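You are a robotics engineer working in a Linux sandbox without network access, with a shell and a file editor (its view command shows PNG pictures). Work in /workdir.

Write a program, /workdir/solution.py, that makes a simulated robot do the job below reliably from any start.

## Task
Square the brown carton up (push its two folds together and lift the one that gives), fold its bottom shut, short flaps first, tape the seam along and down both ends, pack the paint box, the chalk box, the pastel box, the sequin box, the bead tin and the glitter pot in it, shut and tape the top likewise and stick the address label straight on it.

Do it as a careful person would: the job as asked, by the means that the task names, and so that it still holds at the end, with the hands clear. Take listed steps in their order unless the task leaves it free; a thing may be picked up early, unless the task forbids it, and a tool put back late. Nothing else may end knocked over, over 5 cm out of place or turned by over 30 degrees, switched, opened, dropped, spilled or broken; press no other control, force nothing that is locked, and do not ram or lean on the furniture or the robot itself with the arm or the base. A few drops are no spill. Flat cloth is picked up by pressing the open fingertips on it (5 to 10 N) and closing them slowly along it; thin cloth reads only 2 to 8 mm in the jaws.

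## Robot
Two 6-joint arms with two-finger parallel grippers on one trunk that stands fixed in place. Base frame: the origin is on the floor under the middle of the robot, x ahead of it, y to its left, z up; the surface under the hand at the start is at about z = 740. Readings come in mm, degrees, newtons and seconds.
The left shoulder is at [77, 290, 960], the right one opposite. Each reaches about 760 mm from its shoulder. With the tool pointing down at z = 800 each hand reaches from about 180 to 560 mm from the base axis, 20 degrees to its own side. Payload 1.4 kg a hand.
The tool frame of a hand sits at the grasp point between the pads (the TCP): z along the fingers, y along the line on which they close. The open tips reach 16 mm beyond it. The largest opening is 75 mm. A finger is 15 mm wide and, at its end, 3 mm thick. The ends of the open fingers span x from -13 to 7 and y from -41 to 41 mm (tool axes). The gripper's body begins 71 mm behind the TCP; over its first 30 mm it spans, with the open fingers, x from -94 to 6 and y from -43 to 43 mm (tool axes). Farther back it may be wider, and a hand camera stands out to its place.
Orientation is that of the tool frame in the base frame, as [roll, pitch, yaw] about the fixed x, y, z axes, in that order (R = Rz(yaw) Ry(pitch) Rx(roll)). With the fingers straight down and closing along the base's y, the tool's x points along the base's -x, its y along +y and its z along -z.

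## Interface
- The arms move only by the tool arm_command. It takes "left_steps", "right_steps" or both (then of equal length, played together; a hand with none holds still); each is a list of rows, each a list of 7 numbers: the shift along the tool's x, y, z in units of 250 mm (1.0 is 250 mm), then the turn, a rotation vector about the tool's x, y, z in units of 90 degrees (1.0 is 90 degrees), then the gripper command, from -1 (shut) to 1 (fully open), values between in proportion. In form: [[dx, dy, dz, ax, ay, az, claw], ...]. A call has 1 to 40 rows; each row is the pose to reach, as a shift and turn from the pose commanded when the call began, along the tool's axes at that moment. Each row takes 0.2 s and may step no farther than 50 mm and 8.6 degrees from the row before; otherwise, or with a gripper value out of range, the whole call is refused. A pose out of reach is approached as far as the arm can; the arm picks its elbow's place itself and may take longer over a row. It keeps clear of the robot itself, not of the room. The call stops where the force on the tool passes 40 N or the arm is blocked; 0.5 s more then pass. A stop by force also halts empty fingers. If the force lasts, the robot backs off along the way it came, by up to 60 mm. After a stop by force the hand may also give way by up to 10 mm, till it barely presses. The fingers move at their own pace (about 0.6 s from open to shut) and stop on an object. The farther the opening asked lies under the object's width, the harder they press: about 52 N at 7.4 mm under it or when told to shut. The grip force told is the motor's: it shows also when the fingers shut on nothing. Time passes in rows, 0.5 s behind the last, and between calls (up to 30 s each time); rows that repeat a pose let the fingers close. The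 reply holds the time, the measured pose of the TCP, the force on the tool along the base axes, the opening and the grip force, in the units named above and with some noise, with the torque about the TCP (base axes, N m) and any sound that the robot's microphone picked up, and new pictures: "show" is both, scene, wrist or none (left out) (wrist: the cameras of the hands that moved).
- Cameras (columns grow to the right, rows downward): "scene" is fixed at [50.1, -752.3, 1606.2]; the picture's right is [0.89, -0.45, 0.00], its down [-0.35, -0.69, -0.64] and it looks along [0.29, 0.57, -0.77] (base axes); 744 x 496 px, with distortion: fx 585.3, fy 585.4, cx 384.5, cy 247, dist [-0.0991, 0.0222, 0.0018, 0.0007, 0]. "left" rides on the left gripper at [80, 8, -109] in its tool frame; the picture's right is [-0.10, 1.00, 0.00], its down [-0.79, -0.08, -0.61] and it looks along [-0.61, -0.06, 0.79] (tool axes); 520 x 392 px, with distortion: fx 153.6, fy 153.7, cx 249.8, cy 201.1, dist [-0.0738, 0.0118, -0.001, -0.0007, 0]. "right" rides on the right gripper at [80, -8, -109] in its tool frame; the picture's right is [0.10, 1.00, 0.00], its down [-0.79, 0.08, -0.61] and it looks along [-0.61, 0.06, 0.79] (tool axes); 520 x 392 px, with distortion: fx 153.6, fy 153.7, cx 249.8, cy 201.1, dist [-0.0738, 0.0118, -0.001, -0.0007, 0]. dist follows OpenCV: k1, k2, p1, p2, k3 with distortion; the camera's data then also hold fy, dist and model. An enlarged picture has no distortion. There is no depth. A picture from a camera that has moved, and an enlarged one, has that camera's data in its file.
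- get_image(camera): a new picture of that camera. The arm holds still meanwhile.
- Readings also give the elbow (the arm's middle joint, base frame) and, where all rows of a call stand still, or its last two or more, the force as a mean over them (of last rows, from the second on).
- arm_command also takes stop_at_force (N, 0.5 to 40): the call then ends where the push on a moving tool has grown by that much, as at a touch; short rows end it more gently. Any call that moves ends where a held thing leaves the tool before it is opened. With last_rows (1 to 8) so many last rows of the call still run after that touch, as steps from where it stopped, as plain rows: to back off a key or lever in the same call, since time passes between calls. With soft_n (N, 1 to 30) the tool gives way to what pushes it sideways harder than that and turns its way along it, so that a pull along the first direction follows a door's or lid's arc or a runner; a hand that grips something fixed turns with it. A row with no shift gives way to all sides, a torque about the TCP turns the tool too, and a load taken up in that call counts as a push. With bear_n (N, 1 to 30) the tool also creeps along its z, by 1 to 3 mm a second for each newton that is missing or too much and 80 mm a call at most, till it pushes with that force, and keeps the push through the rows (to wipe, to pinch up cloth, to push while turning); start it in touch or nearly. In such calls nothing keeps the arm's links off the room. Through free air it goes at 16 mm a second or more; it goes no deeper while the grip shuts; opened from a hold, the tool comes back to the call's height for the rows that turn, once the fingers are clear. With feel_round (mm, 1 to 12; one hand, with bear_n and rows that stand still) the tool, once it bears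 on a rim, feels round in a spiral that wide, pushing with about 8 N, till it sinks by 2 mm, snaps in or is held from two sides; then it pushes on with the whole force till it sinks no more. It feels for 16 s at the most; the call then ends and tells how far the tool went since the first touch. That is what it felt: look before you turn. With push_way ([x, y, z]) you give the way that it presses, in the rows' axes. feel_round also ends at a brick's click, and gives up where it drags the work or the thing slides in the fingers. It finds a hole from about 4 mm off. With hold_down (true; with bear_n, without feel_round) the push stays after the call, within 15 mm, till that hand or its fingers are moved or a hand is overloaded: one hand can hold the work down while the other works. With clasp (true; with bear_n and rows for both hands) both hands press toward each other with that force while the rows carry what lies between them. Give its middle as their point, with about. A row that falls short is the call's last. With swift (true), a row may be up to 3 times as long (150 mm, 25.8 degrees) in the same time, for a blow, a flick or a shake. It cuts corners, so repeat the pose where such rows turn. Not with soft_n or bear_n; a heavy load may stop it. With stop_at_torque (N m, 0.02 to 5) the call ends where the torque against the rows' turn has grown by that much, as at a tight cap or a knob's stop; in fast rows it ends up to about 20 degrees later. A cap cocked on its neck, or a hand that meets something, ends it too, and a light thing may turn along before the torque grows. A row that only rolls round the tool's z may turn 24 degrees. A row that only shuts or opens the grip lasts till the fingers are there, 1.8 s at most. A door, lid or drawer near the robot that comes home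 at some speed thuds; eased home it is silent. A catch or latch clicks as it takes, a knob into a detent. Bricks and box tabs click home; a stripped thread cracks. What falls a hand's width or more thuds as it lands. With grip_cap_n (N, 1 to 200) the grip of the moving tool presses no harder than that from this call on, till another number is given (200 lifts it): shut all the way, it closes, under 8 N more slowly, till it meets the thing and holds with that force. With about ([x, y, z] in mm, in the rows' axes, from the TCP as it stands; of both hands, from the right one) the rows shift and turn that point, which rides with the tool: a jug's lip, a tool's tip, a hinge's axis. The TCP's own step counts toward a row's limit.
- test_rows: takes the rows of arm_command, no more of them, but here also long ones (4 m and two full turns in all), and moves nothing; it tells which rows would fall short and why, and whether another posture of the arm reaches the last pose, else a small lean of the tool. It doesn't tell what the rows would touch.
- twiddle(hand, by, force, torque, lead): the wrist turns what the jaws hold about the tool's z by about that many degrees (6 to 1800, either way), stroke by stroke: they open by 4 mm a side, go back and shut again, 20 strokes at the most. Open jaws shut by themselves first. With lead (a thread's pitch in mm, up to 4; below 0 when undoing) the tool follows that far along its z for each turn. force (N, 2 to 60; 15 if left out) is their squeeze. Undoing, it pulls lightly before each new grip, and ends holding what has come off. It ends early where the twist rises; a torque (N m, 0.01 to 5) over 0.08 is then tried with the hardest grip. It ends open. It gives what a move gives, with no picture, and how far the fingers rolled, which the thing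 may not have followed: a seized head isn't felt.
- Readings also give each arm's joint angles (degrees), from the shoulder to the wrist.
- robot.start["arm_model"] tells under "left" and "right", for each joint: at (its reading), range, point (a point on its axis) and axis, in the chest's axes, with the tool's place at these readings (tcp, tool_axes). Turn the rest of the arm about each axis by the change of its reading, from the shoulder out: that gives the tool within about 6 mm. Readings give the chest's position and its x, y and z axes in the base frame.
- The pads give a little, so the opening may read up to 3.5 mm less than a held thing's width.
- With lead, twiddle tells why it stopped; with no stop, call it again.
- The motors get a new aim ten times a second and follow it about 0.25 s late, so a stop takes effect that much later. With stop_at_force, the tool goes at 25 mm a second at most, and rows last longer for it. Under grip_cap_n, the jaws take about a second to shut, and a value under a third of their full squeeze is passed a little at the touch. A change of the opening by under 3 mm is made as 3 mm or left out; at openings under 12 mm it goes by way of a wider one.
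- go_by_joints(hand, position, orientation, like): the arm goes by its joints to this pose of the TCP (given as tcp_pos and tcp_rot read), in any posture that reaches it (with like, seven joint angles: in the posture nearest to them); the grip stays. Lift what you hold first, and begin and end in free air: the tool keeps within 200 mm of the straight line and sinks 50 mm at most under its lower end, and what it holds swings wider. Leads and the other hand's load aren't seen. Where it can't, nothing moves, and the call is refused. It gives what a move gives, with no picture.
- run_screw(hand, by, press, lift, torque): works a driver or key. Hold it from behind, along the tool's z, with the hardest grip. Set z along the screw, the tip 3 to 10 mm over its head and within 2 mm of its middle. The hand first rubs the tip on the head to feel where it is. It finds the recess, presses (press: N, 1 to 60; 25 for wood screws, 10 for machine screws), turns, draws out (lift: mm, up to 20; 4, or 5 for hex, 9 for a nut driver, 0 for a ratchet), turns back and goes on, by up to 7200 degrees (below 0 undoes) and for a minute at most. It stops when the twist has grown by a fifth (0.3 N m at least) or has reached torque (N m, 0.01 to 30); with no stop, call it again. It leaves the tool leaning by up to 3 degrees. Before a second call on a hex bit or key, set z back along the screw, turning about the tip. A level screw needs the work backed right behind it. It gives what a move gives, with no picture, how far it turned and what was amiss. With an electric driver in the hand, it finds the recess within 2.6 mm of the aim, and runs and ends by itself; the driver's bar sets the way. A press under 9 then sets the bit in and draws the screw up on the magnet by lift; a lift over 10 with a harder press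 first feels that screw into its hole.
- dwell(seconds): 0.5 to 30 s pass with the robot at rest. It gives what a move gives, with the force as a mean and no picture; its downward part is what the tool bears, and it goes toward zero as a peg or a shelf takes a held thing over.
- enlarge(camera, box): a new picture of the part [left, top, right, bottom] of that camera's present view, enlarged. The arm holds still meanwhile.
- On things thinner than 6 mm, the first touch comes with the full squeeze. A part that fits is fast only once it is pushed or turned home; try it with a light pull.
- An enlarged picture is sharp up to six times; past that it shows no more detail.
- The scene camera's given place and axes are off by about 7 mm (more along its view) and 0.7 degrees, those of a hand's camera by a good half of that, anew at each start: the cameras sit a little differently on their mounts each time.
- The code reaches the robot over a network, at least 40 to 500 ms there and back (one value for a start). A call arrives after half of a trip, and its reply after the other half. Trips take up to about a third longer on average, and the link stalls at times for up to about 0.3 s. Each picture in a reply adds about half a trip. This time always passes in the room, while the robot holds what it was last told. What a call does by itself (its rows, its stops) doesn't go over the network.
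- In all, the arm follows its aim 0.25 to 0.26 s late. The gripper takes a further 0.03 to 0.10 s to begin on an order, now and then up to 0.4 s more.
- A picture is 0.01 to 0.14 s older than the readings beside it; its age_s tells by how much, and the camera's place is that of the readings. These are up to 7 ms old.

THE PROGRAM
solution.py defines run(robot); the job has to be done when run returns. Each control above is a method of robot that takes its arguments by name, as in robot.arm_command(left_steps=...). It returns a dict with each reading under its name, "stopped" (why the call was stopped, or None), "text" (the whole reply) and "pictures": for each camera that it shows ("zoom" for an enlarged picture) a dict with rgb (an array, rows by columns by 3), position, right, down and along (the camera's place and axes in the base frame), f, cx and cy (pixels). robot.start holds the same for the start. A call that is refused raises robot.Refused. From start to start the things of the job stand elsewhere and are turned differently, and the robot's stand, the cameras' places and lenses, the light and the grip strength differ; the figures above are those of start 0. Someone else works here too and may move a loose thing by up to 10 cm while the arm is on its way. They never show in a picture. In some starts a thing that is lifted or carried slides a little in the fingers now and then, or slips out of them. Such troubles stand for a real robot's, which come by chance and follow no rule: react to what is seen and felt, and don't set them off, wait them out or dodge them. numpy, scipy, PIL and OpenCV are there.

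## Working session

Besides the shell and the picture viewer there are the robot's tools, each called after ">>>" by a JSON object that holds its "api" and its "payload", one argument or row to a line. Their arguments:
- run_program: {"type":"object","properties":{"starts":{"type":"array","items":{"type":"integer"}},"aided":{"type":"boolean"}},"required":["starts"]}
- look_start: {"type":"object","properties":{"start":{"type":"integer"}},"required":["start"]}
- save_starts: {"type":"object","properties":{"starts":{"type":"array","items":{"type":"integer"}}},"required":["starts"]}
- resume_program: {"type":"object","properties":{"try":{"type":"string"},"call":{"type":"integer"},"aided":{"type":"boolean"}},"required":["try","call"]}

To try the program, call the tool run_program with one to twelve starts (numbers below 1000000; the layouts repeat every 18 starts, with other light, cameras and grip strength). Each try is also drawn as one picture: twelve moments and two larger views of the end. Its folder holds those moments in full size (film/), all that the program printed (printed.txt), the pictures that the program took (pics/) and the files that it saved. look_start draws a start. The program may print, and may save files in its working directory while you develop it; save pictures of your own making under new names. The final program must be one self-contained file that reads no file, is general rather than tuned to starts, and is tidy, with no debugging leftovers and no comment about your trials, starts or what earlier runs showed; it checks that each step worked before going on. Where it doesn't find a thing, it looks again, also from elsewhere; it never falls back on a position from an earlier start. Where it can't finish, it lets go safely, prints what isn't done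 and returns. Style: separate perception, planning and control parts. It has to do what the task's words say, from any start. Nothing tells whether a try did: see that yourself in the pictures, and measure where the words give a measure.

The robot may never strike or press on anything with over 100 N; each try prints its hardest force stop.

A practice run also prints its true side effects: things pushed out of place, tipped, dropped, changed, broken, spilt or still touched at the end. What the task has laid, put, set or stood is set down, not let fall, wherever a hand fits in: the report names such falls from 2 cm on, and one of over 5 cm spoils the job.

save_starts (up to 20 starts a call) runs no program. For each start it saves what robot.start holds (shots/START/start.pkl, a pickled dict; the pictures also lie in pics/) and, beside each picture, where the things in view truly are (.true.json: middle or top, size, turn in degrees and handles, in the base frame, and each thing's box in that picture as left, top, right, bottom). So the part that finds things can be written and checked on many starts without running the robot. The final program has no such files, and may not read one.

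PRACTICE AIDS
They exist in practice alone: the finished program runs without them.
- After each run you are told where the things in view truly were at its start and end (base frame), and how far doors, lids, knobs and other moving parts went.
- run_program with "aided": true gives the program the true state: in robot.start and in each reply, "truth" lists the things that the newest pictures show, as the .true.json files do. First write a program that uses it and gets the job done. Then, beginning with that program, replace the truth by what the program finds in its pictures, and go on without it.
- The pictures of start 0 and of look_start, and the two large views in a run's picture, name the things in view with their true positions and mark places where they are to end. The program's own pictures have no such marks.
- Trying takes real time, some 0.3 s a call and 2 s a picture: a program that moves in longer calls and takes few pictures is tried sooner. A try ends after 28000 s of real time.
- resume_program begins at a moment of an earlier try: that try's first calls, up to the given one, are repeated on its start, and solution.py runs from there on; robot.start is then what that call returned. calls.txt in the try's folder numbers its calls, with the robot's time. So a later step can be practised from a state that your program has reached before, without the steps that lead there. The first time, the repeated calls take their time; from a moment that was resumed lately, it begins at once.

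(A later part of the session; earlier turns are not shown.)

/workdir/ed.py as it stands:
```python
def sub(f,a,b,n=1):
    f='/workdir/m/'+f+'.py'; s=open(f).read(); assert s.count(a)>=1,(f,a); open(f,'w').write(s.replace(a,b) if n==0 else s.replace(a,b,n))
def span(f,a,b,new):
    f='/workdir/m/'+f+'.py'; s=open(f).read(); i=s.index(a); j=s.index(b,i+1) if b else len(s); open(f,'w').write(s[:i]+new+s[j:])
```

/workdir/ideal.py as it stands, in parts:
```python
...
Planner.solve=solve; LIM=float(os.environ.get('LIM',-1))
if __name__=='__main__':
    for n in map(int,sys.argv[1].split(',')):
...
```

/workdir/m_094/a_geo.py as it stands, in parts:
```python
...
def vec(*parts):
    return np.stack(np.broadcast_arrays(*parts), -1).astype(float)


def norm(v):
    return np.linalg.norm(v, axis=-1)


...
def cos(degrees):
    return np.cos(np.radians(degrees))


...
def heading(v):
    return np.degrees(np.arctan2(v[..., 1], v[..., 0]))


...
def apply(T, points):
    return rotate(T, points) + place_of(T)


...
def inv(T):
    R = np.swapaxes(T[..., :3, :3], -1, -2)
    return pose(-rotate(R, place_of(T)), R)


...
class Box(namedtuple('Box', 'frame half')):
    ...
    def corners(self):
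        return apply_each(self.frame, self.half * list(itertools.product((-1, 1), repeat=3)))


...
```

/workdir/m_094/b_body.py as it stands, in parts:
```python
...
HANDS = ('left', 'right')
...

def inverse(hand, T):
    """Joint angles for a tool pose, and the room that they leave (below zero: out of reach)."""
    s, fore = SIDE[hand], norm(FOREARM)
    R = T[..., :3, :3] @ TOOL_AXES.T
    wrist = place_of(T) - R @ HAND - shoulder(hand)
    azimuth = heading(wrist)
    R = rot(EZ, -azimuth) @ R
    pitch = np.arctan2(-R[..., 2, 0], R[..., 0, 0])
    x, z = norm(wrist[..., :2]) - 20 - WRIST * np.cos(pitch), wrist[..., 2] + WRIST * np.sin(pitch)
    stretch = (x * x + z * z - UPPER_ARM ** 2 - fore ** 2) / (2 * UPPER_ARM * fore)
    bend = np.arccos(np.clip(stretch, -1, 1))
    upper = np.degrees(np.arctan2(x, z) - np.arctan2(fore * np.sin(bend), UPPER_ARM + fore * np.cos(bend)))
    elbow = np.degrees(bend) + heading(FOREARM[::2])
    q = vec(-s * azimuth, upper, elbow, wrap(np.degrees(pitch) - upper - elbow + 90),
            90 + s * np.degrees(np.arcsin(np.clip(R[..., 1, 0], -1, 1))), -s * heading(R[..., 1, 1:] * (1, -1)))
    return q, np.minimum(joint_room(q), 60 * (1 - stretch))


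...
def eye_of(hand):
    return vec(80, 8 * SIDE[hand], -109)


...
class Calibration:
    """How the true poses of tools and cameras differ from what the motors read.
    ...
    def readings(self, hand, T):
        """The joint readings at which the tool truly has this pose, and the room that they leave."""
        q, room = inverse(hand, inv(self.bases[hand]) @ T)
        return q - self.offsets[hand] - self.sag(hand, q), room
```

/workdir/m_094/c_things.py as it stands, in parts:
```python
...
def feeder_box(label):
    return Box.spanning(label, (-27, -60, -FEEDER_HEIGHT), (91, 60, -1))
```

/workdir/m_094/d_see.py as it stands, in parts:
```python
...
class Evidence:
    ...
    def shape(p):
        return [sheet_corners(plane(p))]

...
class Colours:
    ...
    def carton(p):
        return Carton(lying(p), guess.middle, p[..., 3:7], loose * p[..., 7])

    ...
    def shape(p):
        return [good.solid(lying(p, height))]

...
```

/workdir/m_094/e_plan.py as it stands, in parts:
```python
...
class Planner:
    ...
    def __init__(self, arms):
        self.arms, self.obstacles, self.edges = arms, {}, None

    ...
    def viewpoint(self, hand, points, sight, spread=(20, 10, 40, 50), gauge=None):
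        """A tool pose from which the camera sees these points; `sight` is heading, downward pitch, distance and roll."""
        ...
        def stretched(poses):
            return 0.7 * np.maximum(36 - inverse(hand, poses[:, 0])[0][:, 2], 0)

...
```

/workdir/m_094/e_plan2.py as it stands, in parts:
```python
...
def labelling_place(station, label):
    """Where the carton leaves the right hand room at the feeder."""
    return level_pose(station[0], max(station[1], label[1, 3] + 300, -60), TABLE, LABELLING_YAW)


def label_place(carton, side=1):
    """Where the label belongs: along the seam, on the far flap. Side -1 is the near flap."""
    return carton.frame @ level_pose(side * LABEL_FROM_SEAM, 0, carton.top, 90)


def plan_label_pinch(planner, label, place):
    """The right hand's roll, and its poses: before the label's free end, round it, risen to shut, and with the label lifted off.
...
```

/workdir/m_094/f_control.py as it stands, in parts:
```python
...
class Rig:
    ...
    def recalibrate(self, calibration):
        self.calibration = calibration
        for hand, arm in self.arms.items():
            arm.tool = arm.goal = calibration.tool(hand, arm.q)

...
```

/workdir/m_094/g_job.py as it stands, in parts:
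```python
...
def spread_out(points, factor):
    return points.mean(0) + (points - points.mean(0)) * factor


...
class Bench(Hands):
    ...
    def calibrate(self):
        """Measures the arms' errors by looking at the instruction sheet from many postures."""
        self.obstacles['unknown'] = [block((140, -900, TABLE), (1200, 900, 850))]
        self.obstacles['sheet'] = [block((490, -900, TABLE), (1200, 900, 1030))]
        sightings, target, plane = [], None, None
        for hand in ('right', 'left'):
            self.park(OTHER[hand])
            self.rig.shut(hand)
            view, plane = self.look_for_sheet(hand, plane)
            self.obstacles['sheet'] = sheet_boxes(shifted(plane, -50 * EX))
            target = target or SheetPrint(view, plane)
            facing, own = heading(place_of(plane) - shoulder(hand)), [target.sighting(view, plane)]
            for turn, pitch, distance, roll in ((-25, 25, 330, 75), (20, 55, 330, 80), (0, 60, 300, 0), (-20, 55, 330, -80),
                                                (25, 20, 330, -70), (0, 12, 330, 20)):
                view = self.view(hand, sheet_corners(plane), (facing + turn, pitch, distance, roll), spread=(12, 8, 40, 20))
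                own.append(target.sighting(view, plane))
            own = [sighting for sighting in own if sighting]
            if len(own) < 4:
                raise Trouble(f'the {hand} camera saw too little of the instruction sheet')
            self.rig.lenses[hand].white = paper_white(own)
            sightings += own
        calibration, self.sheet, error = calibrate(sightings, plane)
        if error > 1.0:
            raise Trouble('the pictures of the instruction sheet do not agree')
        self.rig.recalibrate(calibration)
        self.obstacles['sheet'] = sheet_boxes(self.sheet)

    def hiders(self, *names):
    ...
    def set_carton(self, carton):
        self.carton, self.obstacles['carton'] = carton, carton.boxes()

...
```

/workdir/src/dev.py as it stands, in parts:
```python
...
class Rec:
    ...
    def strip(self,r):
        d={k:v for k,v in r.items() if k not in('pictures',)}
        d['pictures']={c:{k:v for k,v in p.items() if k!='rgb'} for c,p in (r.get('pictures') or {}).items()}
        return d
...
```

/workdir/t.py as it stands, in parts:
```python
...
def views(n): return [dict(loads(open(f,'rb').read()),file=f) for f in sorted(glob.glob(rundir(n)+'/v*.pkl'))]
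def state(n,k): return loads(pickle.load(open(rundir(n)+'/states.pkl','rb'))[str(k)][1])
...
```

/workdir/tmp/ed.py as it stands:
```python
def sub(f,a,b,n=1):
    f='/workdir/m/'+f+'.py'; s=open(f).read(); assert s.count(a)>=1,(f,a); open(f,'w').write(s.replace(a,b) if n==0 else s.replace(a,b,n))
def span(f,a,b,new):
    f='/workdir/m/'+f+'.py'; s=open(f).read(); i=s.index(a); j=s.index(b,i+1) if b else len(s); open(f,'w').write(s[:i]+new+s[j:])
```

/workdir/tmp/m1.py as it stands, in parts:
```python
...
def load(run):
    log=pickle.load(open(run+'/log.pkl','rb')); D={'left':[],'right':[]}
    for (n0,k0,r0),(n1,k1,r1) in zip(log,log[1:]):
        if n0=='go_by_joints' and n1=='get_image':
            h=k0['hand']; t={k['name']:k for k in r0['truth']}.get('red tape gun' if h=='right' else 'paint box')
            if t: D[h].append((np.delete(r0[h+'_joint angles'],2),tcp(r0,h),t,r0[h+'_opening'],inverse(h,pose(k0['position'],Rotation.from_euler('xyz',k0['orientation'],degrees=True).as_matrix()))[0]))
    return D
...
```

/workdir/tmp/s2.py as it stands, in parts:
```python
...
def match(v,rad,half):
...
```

View /workdir/tmp/a.png

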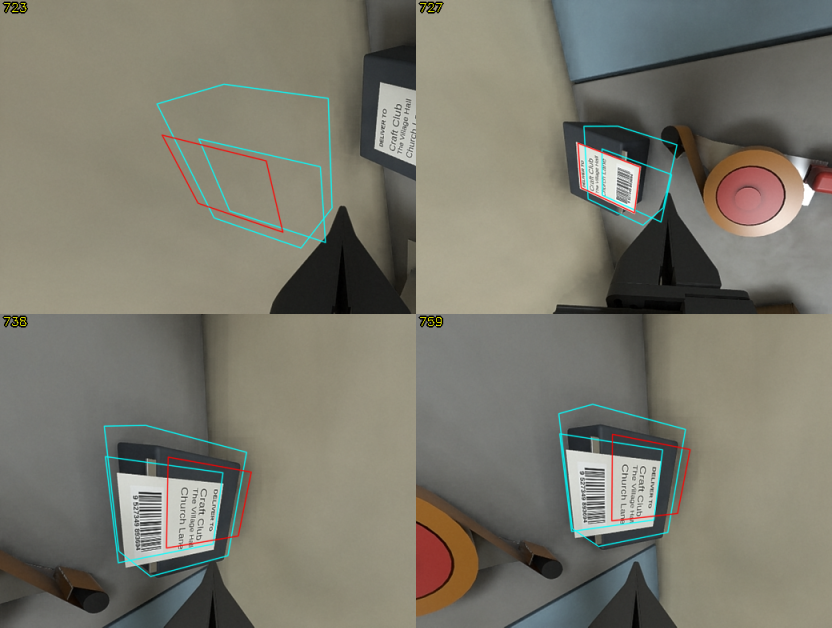

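```bash
cd /workdir && grep -n "^class View" -A32 m/d_see.py; ./py - <<'E'
from t import *
for d in views((94,106)):
    n=int(d['file'][-7:-4])
    if n in (723,727,738):
        v=d['view']; print(n,{k:(np.round(x,1) if np.size(x)<=6 else np.round(x[:3,3]) if np.shape(x)==(4,4) else '..') for k,x in vars(v).items() if isinstance(x,(np.ndarray,float))})
E
grep -n "^ *72[0-9]\b" runs/094_start106/calls.txt | cut -c1-200
```

```text
28:class View:
29-    """An enlarged picture with its camera's true pose. `screens` are balls around the robot's parts that may hide things."""
30-
31-    def __init__(self, picture, hand, lens, calibration, screens):
32-        self.rgb, self.matrix, self.hand = np.asarray(picture['rgb'], np.uint8), camera_matrix(picture), hand
33-        self.mount, self.white, self.screens = lens.mount, lens.white, screens
34-        self.q = inverse(hand, camera_pose(picture) @ inv(lens.mount))[0]
35-        self.sag = Calibration.sag(hand, self.q)
36-        self.pose = calibration.tool(hand, self.q, self.sag) @ calibration.mounts[hand] @ self.mount
37-
38-    def project(self, points, camera=None):
39-        camera = self.pose if camera is None else camera
40-        local = (points - place_of(camera)) @ camera[:3, :3]
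41-        return local[..., :2] / np.maximum(local[..., 2:], 5) * self.matrix.diagonal()[:2] + self.matrix[:2, 2]
42-
43-    def on_plane(self, pixels, plane, camera=None):
44-        """Where the rays of these pixels meet the x-y plane of a frame."""
45-        camera = self.pose if camera is None else camera
46-        xy = (np.asarray(pixels, float) - self.matrix[:2, 2]) / self.matrix.diagonal()[:2]
47-        rays, normal = rotate(camera, vec(xy[..., 0], xy[..., 1], 1)), plane[:3, 2]
48-        return place_of(camera) + rays * ((place_of(plane) - place_of(camera)) @ normal / (rays @ normal))[..., None]
49-
50-    def flattened(self, image, plane, low, high, step=1.0):
51-        """The image as it lies on the x-y plane of a frame; columns go along x."""
52-        x, y = np.meshgrid(np.arange(low[0], high[0], step), np.arange(low[1], high[1], step))
53-        pixels = self.project(apply(plane, vec(x, y, 0))).astype(np.float32)
54-        return cv2.remap(image, pixels, None, cv2.INTER_LINEAR)
55-
56-    def paint(self, canvas, solids, value, scale=1.0):
57-        """Fills the outlines of convex solids, each given by its corners."""
58-        for corners in solids:
59-            fill(canvas, self.fixed_point(corners, scale), value)
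60-        return canvas
723 {'rgb': '..', 'matrix': '..', 'mount': array([  81.,   -9., -109.]), 'white': array([ 0., -0.], dtype=float32), 'q': array([ -8. ,  71.3,  21.7,  69.4,  83.2, -78.4]), 'sag': array([0. , 0.4, 0.3, 0.2, 0.2, 0. ]), 'pose': array([ 572., -485.,  946.])}
727 {'rgb': '..', 'matrix': '..', 'mount': array([  81.,   -9., -109.]), 'white': array([ 0., -0.], dtype=float32), 'q': array([ -5.8,  65.9,  24.1,  71.3,  96.2, -87.8]), 'sag': array([ 0. ,  0.4,  0.3,  0.2, -0.2, -0. ]), 'pose': array([ 574., -479., 1016.])}
738 {'rgb': '..', 'matrix': '..', 'mount': array([  81.,   -9., -109.]), 'white': array([ 0., -0.], dtype=float32), 'q': array([-15.3,  63.2,  40.8,  38.6,  81.8,  87.5]), 'sag': array([0. , 0.4, 0.3, 0.2, 0.2, 0. ]), 'pose': array([ 628., -335.,  976.])}
720:720 1569.8 s arm_command
721:721 1570.6 s go_by_joints
722:722 1571.8 s dwell
723:723 1571.8 s enlarge
724:724 1574.1 s arm_command
725:725 1574.9 s go_by_joints
726:726 1576.1 s dwell
727:727 1576.2 s enlarge
728:728 1579.5 s arm_command
729:729 1579.6 s enlarge
```

```bash
cd /workdir && ./py - <<'E'
from t import *
import re
for d in sorted(glob.glob('/workdir/runs/09[0-4]_*')):
    try: L=pickle.load(open(d+'/log.pkl','rb'))
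    except Exception: continue
    steps=[(int(m[2]),m[1]) for m in re.findall(r'== (\d+) (.*?)  call (\d+)',open(d+'/dev.txt').read())]
    o={}
    for n,name,kw,r in L:
        for h in HANDS:
            q=r.get(h+'_joint angles')
            if q and q[3]<38:
                s=[x for c,x in steps if c<=n][-1] if steps and steps[0][0]<=n else '?'
                o.setdefault((h[0],s[:18]),[]).append((n,round(q[3])))
    if o: print(d[-12:],{k:(min(x[1] for x in v),len(v),v[0][0]) for k,v in o.items()})
E
```

```text
/091_start56 {('l', 'pack the sequin bo'): (36, 1, 430)}
/091_start60 {('l', 'pack the sequin bo'): (36, 1, 447)}
/091_start63 {('l', 'pack the bead tin'): (17, 5, 455)}
/091_start64 {('l', 'pack the glitter p'): (29, 4, 478)}
/091_start67 {('l', 'pack the paint box'): (19, 2, 396), ('l', 'pack the bead tin'): (36, 1, 553), ('r', 'stick the label on'): (36, 3, 823)}
/091_start70 {('r', 'find the things'): (29, 1, 51), ('r', 'turn the carton ov'): (20, 4, 458)}
/092_start79 {('r', 'calibrate'): (38, 1, 13), ('l', 'pack the paint box'): (20, 7, 377), ('l', 'pack the sequin bo'): (29, 2, 454), ('l', 'pack the bead tin'): (24, 2, 488), ('l', 'stick the label on'): (32, 1, 724)}
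/092_start80 {('r', 'calibrate'): (34, 1, 13), ('l', 'pack the bead tin'): (24, 4, 495), ('r', 'stick the label on'): (31, 5, 862)}
/092_start85 {('l', 'pack the paint box'): (18, 4, 374)}
/092_start86 {('l', 'pack the sequin bo'): (27, 7, 473), ('l', 'pack the bead tin'): (33, 3, 498)}
/092_start88 {('r', 'fold the short bot'): (19, 3, 154), ('r', 'stick the label on'): (21, 9, 963)}
094_start100 {('l', 'pack the glitter p'): (29, 5, 513)}
094_start103 {('l', 'pack the paint box'): (18, 5, 392), ('l', 'pack the bead tin'): (36, 1, 599)}
094_start106 {('r', 'stick the label on'): (18, 10, 720)}
/094_start92 {('l', 'pack the sequin bo'): (24, 5, 412)}
/094_start95 {('r', 'fold the short bot'): (35, 4, 151)}
/094_start97 {('l', 'pack the paint box'): (22, 5, 376), ('l', 'pack the bead tin'): (35, 3, 494)}
/094_start98 {('l', 'pack the bead tin'): (28, 5, 493)}
```

```bash
cd /workdir && f(){ awk -v a=$2 -v b=$3 '{n=($1=="mv"||$1=="SEE"||$1=="!"||$1=="TROUBLE")?$2:n} n>=a&&n<=b' runs/$1/dev.txt | cut -c1-150; echo; }; f 094_start103 389 399; f 094_start97 373 383; f 092_start88 151 158;  f 091_start70 456 464
```

```text
  SEE 389 carton [362.6 -80.8 -27.7] [0. 0. 0. 0.] sk -0 | T90 mid [363.5 -82.  792. ] yaw -28.0 bt:1 ft:0 lt:1 lw:88 rt:0
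  mv 390 l [532. 254. 894.] err [-2. -2.  1.] 1d F [-2.  0. -0.] w [0. 0. 0.] o 0.0
     fit [571. 252.  89.] 0.67 0.96
  SEE 391 good paint box [570.9 252.1  88.9] err [-0.1  2.1 -0.1]
   pick -0.06556339200142958 45 [  0.2   8.4 -56.4]
  mv 392 l [573. 256. 822.] err [ 2. -2.  5.] 1d F [ 7. -0. -0.] w [0. 0. 0.] o 65.1
     fit [575. 250.  89.] 0.67 0.97
   last look [ 4.4 -1.6  0. ] 0.67 0.97 [ 4.2  0.5 -0.1]
  mv 394 l [575. 264. 751.] err [-0. -2.  3.] 0d F [-3. -0.  0.] w [0. 0. 0.] o 65.1
  mv 395 l [575. 264. 749.] err [-1. -2.  0.] 0d F [ 0. -0. -0.] w [0. 0. 0.] o 44.7
  mv 397 l [575. 256. 792.] err [ -0.   0. -26.] 1d F [-4.  0. -1.] w [0. 0. 0.] o 44.7
  mv 398 l [ 388. -115.  964.] err [-1.  2.  2.] 0d F [0. 1. 0.] w [0. 0. 0.] o 44.7
  mv 399 l [ 387. -112.  904.] err [-0.  0.  0.] 0d F [-0.  3. -2.] w [0. 0. 0.] o 44.7

  SEE 373 carton [352.5 -82.7 -28. ] [0. 0. 0. 0.] sk 0 | T90 mid [356. -85. 792.] yaw -28.5 bt:1 ft:1 lt:1 lw:89 rt:-0
  mv 374 l [518. 173. 886.] err [-1. -1.  2.] 1d F [0. 0. 0.] w [0. 0. 0.] o 0.0
     fit [553. 176. 110.] 0.62 0.96
  SEE 375 good paint box [553.  176.2 110.3] err [-3.   2.2  0.3]
   pick -0.30045930972294954 45 [  3.1  -8.3 -56.3]
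  mv 376 l [554. 174. 819.] err [-1.  2.  1.] 0d F [ 4. -0.  0.] w [0. 0. 0.] o 64.8
     fit [556. 174. 110.] 0.74 0.96
   last look [ 2.8 -1.9  0. ] 0.74 0.96 [-0.2  0.4  0. ]
  mv 378 l [562. 163. 751.] err [1. 3. 3.] 0d F [-4.  2.  0.] w [0. 0. 0.] o 64.8
  mv 379 l [562. 161. 749.] err [1. 2. 1.] 0d F [-5.  1.  0.] w [0. 0. 0.] o 44.6
  mv 381 l [554. 170. 814.] err [-3.  0. -4.] 1d F [ 2. -1. -0.] w [0. 0. 0.] o 44.6
  mv 382 l [ 377. -115.  966.] err [-1.  1.  4.] 0d F [-0.  0. -1.] w [0. 0. 0.] o 44.6
  mv 383 l [ 376. -116.  905.] err [-0. -0.  1.] 0d F [-1.  3. -1.] w [0. 0. 0.] o 44.6

  mv 151 l [ 343.   26. 1051.] err [1. 2. 1.] 1d F [-1.  0.  0.] w [0. 0. 0.] o 43.7
  mv 152 l [342.  26. 988.] err [-0.  2. -2.] 1d F [ 2. -1.  1.] w [0. 0. 0.] o 43.7
  mv 153 l [342.  25. 988.] err [-1.  0. -2.] 0d F [ 0. -0. -0.] w [0. 0. 0.] o 2.7
  mv 154 r [ 532. -103. 1047.] err [29.  5. -9.] 6d F [3. 0. 2.] w [0. 0. 0.] o 44.3
  mv 157 r [ 505. -105. 1022.] err [ 2.  3. 26.] 4d F [-8.  1.  2.] w [0. 0. 0.] o 44.3
  mv 158 r [ 494. -103. 1011.] err [-9.  6. 16.] 3d F [-8.  1.  3.] w [0. 0. 0.] o 0.0

  mv 456 r [350.  -9. 960.] err [ 2. -1. -2.] 0d F [1. 0. 0.] w [0. 0. 0.] o 0.0
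  TROUBLE 456 Trouble('the carton could not be set right') 3 ['attempt:2131', 'turn_over:2277', 'turn_to:2304']
  mv 457 l [ 273.   90. 1140.] err [-1.  1. -0.] 0d F [-2.  1. -4.] w [0. 0. 0.] o 0.0
  mv 458 r [ 420.   38. 1004.] err [ 70.  47. -27.] 14d F [5. 4. 0.] w [0. 0. 0.] o 0.0
  mv 459 l [ 273.   90. 1140.] err [-1.  1. -0.] 0d F [-1.  0. -1.] w [0. 0. 0.] o 0.0
  mv 460 r [ 421.   39. 1007.] err [ 71.  48. -23.] 15d F [5. 3. 1.] w [0. 0. 0.] o 0.0
  mv 461 l [ 319.   84. 1091.] err [0. 1. 3.] 0d F [-0. -1.  1.] w [0. 0. 0.] o 0.0
  ! 463 arm_command stopped in row 16 (right hand): the arm was blocked; the commanded pose is now the measured one
  mv 463 r [ 319. -135. 1054.] err [0. 0. 0.] 0d F [-3.  0. -3.] w [0. 0. 0.] o 0.0
  TROUBLE 463 Trouble('a move was stopped: stopped in row 16 (right hand): the arm was blocked; the commanded pose is now the measured one') 10 ['atte
  mv 464 l [ 270.   83. 1138.] err [ 1. -0. -2.] 0d F [-2.  1. -5.] w [0. 0. 0.] o 0.0
```

```bash
cd /workdir && ./py - <<'E'
from ed import *
sub('b_body','''def inverse(hand, T):
    """Joint angles for a tool pose, and the room that they leave (below zero: out of reach)."""''','''def inverse(hand, T, least_bend=0.0):
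    """Joint angles for a tool pose, and the room that they leave (below zero: out of reach)."""''')
sub('b_body',"bend = np.arccos(np.clip(stretch, -1, 1))","bend = np.arccos(np.clip(stretch, -1, cos(least_bend)))")
sub('b_body',"q, room = inverse(hand, inv(self.bases[hand]) @ T)","q, room = inverse(hand, inv(self.bases[hand]) @ T, least_bend=9)")
sub('e_plan','''            return 0.7 * np.maximum(36 - inverse(hand, poses[:, 0])[0][:, 2], 0)''','''            q, room = self.calibration.readings(hand, poses[:, 0])
            return np.maximum(38 - q[:, 2], 0) + 2 * np.maximum(2 - room, 0)''')
sub('e_plan',"self.arms, self.obstacles, self.edges = arms, {}, None","self.arms, self.calibration, self.obstacles, self.edges = arms, Calibration(), {}, None")
sub('g_job','''        self.rig.recalibrate(calibration)
''','''        self.rig.recalibrate(calibration)
        self.planner.calibration = calibration
''')
E
sed -i 's/^    for _a in job.arms.values(): vars(_a).setdefault(.way_back., None)/&\n    job.planner.calibration = job.rig.calibration/' dev.py
./py - <<'E'
from t import *
for r,s in ((94,106),(94,98),(94,97),(92,88),(92,80),(91,67)):
    j=state((r,s),18)[0]; j.planner.calibration=j.rig.calibration
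    pts=spread_out(feeder_box(j.label).corners(),1.8)
    facing = heading(pts.mean(0) - vec(100, -330, 0))
    for turn,pitch,far in ((0, 58, 1), (-30, 72, 1.15), (30, 48, 1.15), (0, 82, 1.3)):
        T=j.planner.viewpoint('right',pts,(facing-turn,pitch,270*far,0))
        q,room=j.rig.calibration.readings('right',T)
        print(s,q.round(),room.round(1),norm(apply(T,eye_of('right'))-pts.mean(0)).round(),end=' | ')
    print()
    roll,poses=plan_label_pinch(j.planner,j.label,label_place(j.carton)); q,room=j.rig.calibration.readings('right',poses); print('   pinch',q[:,2].round(),room.round(1))
E
```

```text
106 [ -3.  52.  50.  39.  96. -18.] 11.6 309.0 | 106 [ -6.  51.  45.  55.  89. -75.] 8.9 338.0 | 106 [ -9.  47.  60.  39. 100.  86.] 18.3 312.0 | 106 [-20.  48.  48.  57.  77.  97.] 10.5 365.0 | Traceback (most recent call last):
  File "<stdin>", line 11, in <module>
  File "/workdir/m/e_plan2.py", line 422, in plan_label_pinch
    raise Trouble('the right arm has no room to take the label')
t.Trouble: the right arm has no room to take the label
```

```bash
cd /workdir && sed -n 395,425p m/e_plan2.py; ./py - <<'E'
from t import *
for r,s in ((94,106),(94,98),(94,97),(92,88),(92,80),(91,67)):
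    j=state((r,s),18)[0]; j.planner.calibration=j.rig.calibration
    pts=spread_out(feeder_box(j.label).corners(),1.8)
    facing = heading(pts.mean(0) - vec(100, -330, 0))
    T=j.planner.viewpoint('right',pts,(facing,58,270,0))
    q,room=j.rig.calibration.readings('right',T)
    print(s,q.round(),room.round(1),norm(apply(T,eye_of('right'))-pts.mean(0)).round(),end=' | ')
    j.set_carton(j.carton._replace(frame=labelling_place(j.station,j.label)))
    try:
        roll,poses=plan_label_pinch(j.planner,j.label,label_place(j.carton)); q,room=j.rig.calibration.readings('right',poses); print('   pinch',q[:,2].round(),room.round(1))
    except Trouble as e: print(e)
E
```

```text
    """Where the carton leaves the right hand room at the feeder."""
    return level_pose(station[0], max(station[1], label[1, 3] + 300, -60), TABLE, LABELLING_YAW)


def label_place(carton, side=1):
    """Where the label belongs: along the seam, on the far flap. Side -1 is the near flap."""
    return carton.frame @ level_pose(side * LABEL_FROM_SEAM, 0, carton.top, 90)


def plan_label_pinch(planner, label, place):
    """The right hand's roll, and its poses: before the label's free end, round it, risen to shut, and with the label lifted off.

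    The label's end is stiff, so the sloping fingers rise till their line meets the feeder where the label can bend.
    """
    options, stiff = [], LABEL_PINCH + LABEL_LENGTH / 6
    for roll in (90, -90):
        def build(p, roll=roll):
            pitch = np.clip(p, 3, 35)
            x, back = LABEL_PINCH - vec(0, 0, stiff, stiff), vec(50, 0, -stiff, -stiff)
            return label_tool(label, x - back * cos(pitch), back * sin(pitch) + vec(0, 0, 0, 60), pitch, roll)

        gauge = planner.gauge('right', 30, touching=True, without=['feeder'], other=None)
        best, margin = planner.choose(gauge, build, (8,), (12,), rounds=3)
        room = inverse('right', label_tool(place, *LAYING.T, roll))[1].min() - planner.ROOM
        options.append((min(margin, room, 6) - 0.1 * best[0], roll, build(best[None])[0]))
    merit, roll, poses = max(options, key=lambda option: option[0])
    if merit < -9:
        raise Trouble('the right arm has no room to take the label')
    return roll, poses


106 [ -3.  52.  50.  39.  96. -18.] 11.6 309.0 |    pinch [94. 79. 76. 73.] [26.4 26.6 26.6 26.6]
98 [-9. 38. 75. 30. 89. 94.] 22.1 316.0 |    pinch [108.  95.  93.  91.] [30.1 30.  29.9 29.9]
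97 [-8. 44. 69. 24. 94. 57.] 26.8 308.0 |    pinch [69. 53. 49. 44.] [26.4 13.9 11.6  8.7]
88 [-12.  53.  50.  36.  89.  29.] 12.1 296.0 |    pinch [94. 79. 77. 74.] [25.9 26.2 26.2 26.1]
80 [  2.  48.  58.  41. 102. -61.] 18.1 308.0 |    pinch [107.  95.  92.  90.] [29.5 29.4 29.3 29.3]
67 [-22.  40.  69.  43.  77.  36.] 26.0 270.0 |    pinch [92. 90. 90. 91.] [18.4 22.4 22.5 22.6]
```

```bash
cd /workdir && ./final && python3 - <<'E'
import ast,re,collections
src=open('solution.py').read(); t=ast.parse(src)
names=collections.Counter(n.id for n in ast.walk(t) if isinstance(n,ast.Name) and isinstance(n.ctx,ast.Load))
attrs=collections.Counter(n.attr for n in ast.walk(t) if isinstance(n,ast.Attribute) and isinstance(n.ctx,ast.Load))
for n in t.body:
    ds=[]
    if isinstance(n,(ast.FunctionDef,ast.ClassDef)): ds=[n.name]
    elif isinstance(n,ast.Assign): ds=[x.id for tt in n.targets for x in ast.walk(tt) if isinstance(x,ast.Name)]
    elif isinstance(n,(ast.Import,ast.ImportFrom)): ds=[(a.asname or a.name) for a in n.names]
    for d in ds:
        if not names[d]: print('unused',d)
    if isinstance(n,ast.ClassDef):
        for m in n.body:
            if isinstance(m,ast.FunctionDef) and not m.name.startswith('__') and not attrs[m.name]: print('unused method',n.name,m.name)
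st={n.attr for n in ast.walk(t) if isinstance(n,ast.Attribute) and isinstance(n.ctx,ast.Store)}
print('stored only',[a for a in st if not attrs[a]])
for f in ast.walk(t):
    if isinstance(f,ast.FunctionDef):
        L={n.id for n in ast.walk(f) if isinstance(n,ast.Name) and isinstance(n.ctx,ast.Load)}
        S={n.id for n in ast.walk(f) if isinstance(n,ast.Name) and isinstance(n.ctx,ast.Store)}|{a.arg for a in f.args.args}
        u=S-L-{'_','self'}
        if u: print(f.name,u)
print(sum(len(l)>120 for l in src.split('\n')),sum(len(l)>130 for l in src.split('\n')))
E
sed -n 1,30p solution.py
```

```text
2749
10:53:17
unused WALL
unused run
stored only []
162 60
"""Squares a flat carton up, tapes its bottom, packs it, tapes its top and labels it, with two arms.

Parts: geometry, the robot's body, the things of the job, perception, planning, control, and the job itself.
Lengths are in mm, angles in degrees, forces in N; poses are 4 x 4 matrices in the base frame.
"""
import itertools
import re
from collections import namedtuple
from functools import partial

import cv2
import numpy as np
from scipy.optimize import least_squares
from scipy.spatial.transform import Rotation


class Trouble(Exception):
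    """A step could not be done as planned."""


class NoRoom(Trouble):
    """A move could not be planned; nothing has moved."""


# ====================================================================================================== geometry
# Wherever it makes sense, these functions take stacks of angles, points and poses as well as single ones.
EX, EY, EZ = np.eye(3)


def vec(*parts):
```

```bash
cd /workdir && grep -n "WALL\b" m/*.py | head; cat > wrapl.py <<'E'
import tokenize, io, ast, re, textwrap
LIMIT=120
def split_line(line, stack):
    """line may be a continuation; stack = columns of the brackets open before it"""
    toks=[]
    try:
        for t in tokenize.generate_tokens(io.StringIO('('*len(stack)+line.lstrip()).readline): toks.append(t)
    except (tokenize.TokenError, IndentationError): pass
    ind=len(line)-len(line.lstrip()); off=ind-len(stack)
    toks=[t for t in toks[len(stack):] if t.start[0]==1 and t.string.strip()]
    st=list(stack); cands=[]; lam=[]; infor=[]; fs=0
    for i,t in enumerate(toks):
        c=t.start[1]+off; s=t.string; name=tokenize.tok_name[t.type]
        if name=='FSTRING_START': fs+=1
        if name=='FSTRING_END': fs-=1; continue
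        if fs: continue
        prev=toks[i-1] if i else None
        if t.type==tokenize.COMMENT: continue
        if st and prev is not None:
            gap=t.start[1]>prev.end[1]
            if prev.string==',' and gap and len(st) not in lam and len(st) not in infor: cands.append((len(st),1,c,st[-1],list(st)))
            elif s=='for' : cands.append((len(st),0,c,st[-1],list(st)))
            elif s in('if','else','and','or') and gap: cands.append((len(st),2,c,st[-1],list(st)))
            elif s in('+','-','|','&') and gap and prev.string not in ',=(' and i+1<len(toks) and toks[i+1].start[1]>t.end[1]: cands.append((len(st),4,c,st[-1],list(st)))
        if s=='lambda': lam.append(len(st))
        if s==':' and len(st) in lam: lam.remove(len(st))
        if s=='for': infor.append(len(st))
        if s=='in' and len(st) in infor: infor.remove(len(st))
        if t.type==tokenize.OP and s in '([{': st.append(c+1)
        if t.type==tokenize.OP and s in ')]}' and st: st.pop()
    best=None
    for depth,kind,c,col,s2 in cands:
        a,b=line[:c].rstrip(),' '*col+line[c:]
        if len(a)>LIMIT or len(b)>LIMIT or len(b)>=len(line) or c-col<12: continue
        score=depth*30+kind*5+col*0.35-c*0.1+(25 if len(b.strip())<8 else 0)
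        if best is None or score<best[0]: best=(score,a,b)
    return best and best[1:]
def wrap(src):
    lines=src.split('\n'); opened={}; st=[]; instr=set(); 
    for t in tokenize.generate_tokens(io.StringIO(src).readline):
        opened.setdefault(t.start[0],list(st))
        if t.type==tokenize.STRING and t.string.startswith('"""'): instr|=set(range(t.start[0],t.end[0]+1))
        if t.type==tokenize.OP and t.string in '([{': st.append(t.start[1]+1)
        if t.type==tokenize.OP and t.string in ')]}': st.pop()
    out=[]; left=[]
    for n,l in enumerate(lines,1):
        r=None
        if len(l)>LIMIT and not re.match(r' *(say\(|e = rotate)',l):
            if n not in instr and '  # ' not in l: r=split_line(l,opened.get(n,[]))
            if not r: left.append((len(out)+1,l))
        out+=list(r) if r else [l]
    new='\n'.join(out); assert ast.dump(ast.parse(new))==ast.dump(ast.parse(src))
    return new,left
if __name__=='__main__':
    import glob,sys
    for f in sorted(glob.glob('m/*.py')):
        new,left=wrap(open(f).read())
        open(f.replace('m/','tmp/w_'),'w').write(new)
        for n,l in left: print(f[2:-3],n,l)
E
python3 wrapl.py
```

```text
m/c_things.py:3:LENGTH, WIDTH, WALL, FLAP, CARD = 240.0, 170.0, 101.0, 85.0, 3.5  # the carton, between its creases
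b_body 65     """Row j: how a point on a link (the TCP, if left out) moves and turns, in m and radians, for a radian of joint j."""
b_body 126     """Centres and radii of the balls that ride with the tool, then of those of the wrist's motor, the forearm and the upper arm."""
b_body 139     For each arm: the joints' offsets, the error left at the TCP in a usual posture, the base's tilt, and the camera's shift and turn.
c_things 37     """The carton lying on a long wall, flat (shear 0) to square (90). The frame is under that wall's middle, x along the tube."""
c_things 54     Sides are numbered 0 to 3: +y (short), -x (long), -y (short), +x (long). `flaps` are the upper flaps' angles, 0 upright.
c_things 147     """The corners of the thirds of a label that is held by one end; each third droops from the one before by one of these angles."""
d_see 30     """An enlarged picture with its camera's true pose. `screens` are balls around the robot's parts that may hide things."""
d_see 334     `sweeps` names parameters with all the values to try for them; `pull` holds parameters near those of the first start.
d_see 425     """The standing carton and its upper flaps, near a guess. It can be out of square only while all its flaps are straight."""
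d_see 521     """Where the tool holds the gun's handle (see gun_grip), from the rim of the roll's red hub; None if that does not show."""
d_see 541     """Marks what is pale, about the brightest near by, not far from something dark, and has print on it or beside it."""
e_plan 91         """The parameters near `centre` whose poses, build(parameters)[:, waypoint], are easiest; and the margin left."""
e_plan 117         """A tool pose from which the camera sees these points; `sight` is heading, downward pitch, distance and roll."""
e_plan 148         """Tool poses that lead from where the hand is to `goal`, straight in the joints or by way of two postures; or None."""
e_plan2 16 FLAT, AJAR = 6.0, 22.0  # the shears under which the tube counts as flat, and under which it has to be lifted by its fold
e_plan2 25     trailing = gap(forward('right', q + joint_give('right', q, Path.through(tools, FOLD_GIVES * frames[..., :3, 1]).wrenches)), tools)[0]
e_plan2 30     """The margins that a tube at these frames leaves for being squared up: at the robot's trunk, to the left hand and to the right arm."""
e_plan2 56     The flat tube gives only if `upright` tips meet it between its two layers, so their foremost corner is to be at that height.
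e_plan2 76     """The right tips over the table, on it, at the right fold, and then lifting that along its arc: poses, and forces from the fold on.
e_plan2 78     The push grows to `force` with the fold just off the table. From there on it presses along the wall and keeps the tube down.
e_plan2 96     Past square, open fingers lie astride the wall's upper crease and press the tube onto the table, so that it cannot slide.
e_plan2 105     forces = rotate(tube.frame, (opening > 0) * (down_the_wall + np.interp(shears, (60, 100), (0, 4))[:, None] * vec(0, sin(shears), cos(shears))))
e_plan2 132         swing = from_rotvec((unit(swing) * np.degrees(np.arcsin(norm(swing)))[..., None]).reshape(-1, 3)).reshape(*ahead.shape, 3, 3)
e_plan2 209     """The left hand's open fingers over both long flaps, then pressing them from the angle `first` to flat; with openings and forces."""
e_plan2 299         return np.maximum(25 - free, 0) + 2 * np.maximum(75 - on_table, 0) + 0.5 * np.maximum(rightmost - 70 - points[..., 1].min(-1), 0)
e_plan2 306     """The right tips on the hub of the lying gun, as they slide it to a free place at which its handle is within reach."""
e_plan2 320 Pick = namedtuple('Pick', 'here there grip width margin')  # the tool at both ends and in the good's frame; the width it holds
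e_plan2 343     A box may be taken either way round and a round good from any side; the fingers lean only along the faces that they hold.
e_plan2 376     High up, the hand has to lean outward. It fills the carton's length, so it is given more room where it passes the short flaps' edges.
e_plan2 402 LAYING = vec((-43, -43, -46, -51), (95, 45, 30, 15), (5, 5, 10, 24))  # the tool's x, z and pitch as the label comes down
e_plan2 427     """The right hand's roll, and its poses: before the label's free end, round it, risen to shut, and with the label lifted off.
f_control 10         self.q = self.read = self.tool = self.goal = self.sent = self.opening = self.asked_opening = self.force = self.way_back = None
f_control 102                 arm.goal, arm.sent, arm.wrench = path.poses[some[-1]], commands[hand].poses[some[-1]], path.wrenches[some[-1]]
f_control 176         """`pressing` is the direction in which the point presses on a surface, if it does. The trim turns with the force."""
g_job 29         """Takes the hand through free air to a pose, or to the first of several. An idle arm that is in their way is parked."""
g_job 35         way = None if second.idle and gauge.from_other(inverse(hand, poses)[0]).min() < 0 else self.planner.route(hand, goal, gauge)
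g_job 96         """Moves the hands through their targets (see Tracker.path), letting them catch up at each; tells how many they reached."""
g_job 271             if found.agreement >= 0.14 and np.all(np.abs(place_of(inv(self.carton.frame) @ found.value)[:2]) < (WIDTH / 2, LENGTH / 2)):
h_job 1 SHORT_YAW, PACKING_YAW = -5.0, -27.0  # how the carton stands for its short bottom flaps, and for packing and its short top flaps
h_job 27         """Does a step; after a trouble it lets go and begins the step anew, with fresh looks. Tells whether it got done."""
h_job 61         """Moves the tape gun from where the right hand has to go, or the tube to a better place; tells if neither was needed."""
h_job 77         """Pushes the two folds together and lifts the right one as it gives. `offset` is added to the right tips' height."""
h_job 130     # ------------------------------------------------------------------------------------------------ carrying the carton
h_job 174         """Rolls the carton end over end, held by its long walls near the open end; its weight takes it the last of the way."""
h_job 200         A flap bends before the carton follows it, so a pull that has fallen short is repeated to a point beyond the goal.
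h_job 247         """Slides the carton to this frame, clasped by its short walls or its long ones. If neither can be clasped, it stays."""
h_job 268         """Folds two opposite flaps to this angle, one with each hand so that the pushes cancel, and holds them till the creases set."""
h_job 437         """Raises the roller till it has got from the wall onto the top; pressed down any sooner, it would shove the carton."""
h_job 445         """Rolls on till the roller has sunk over the far edge; pulled toward the wall any sooner, it would run back along the top."""
h_job 504         """The less room a grip leaves, the fewer times it is tried before the good is set where it is easier to take."""
```

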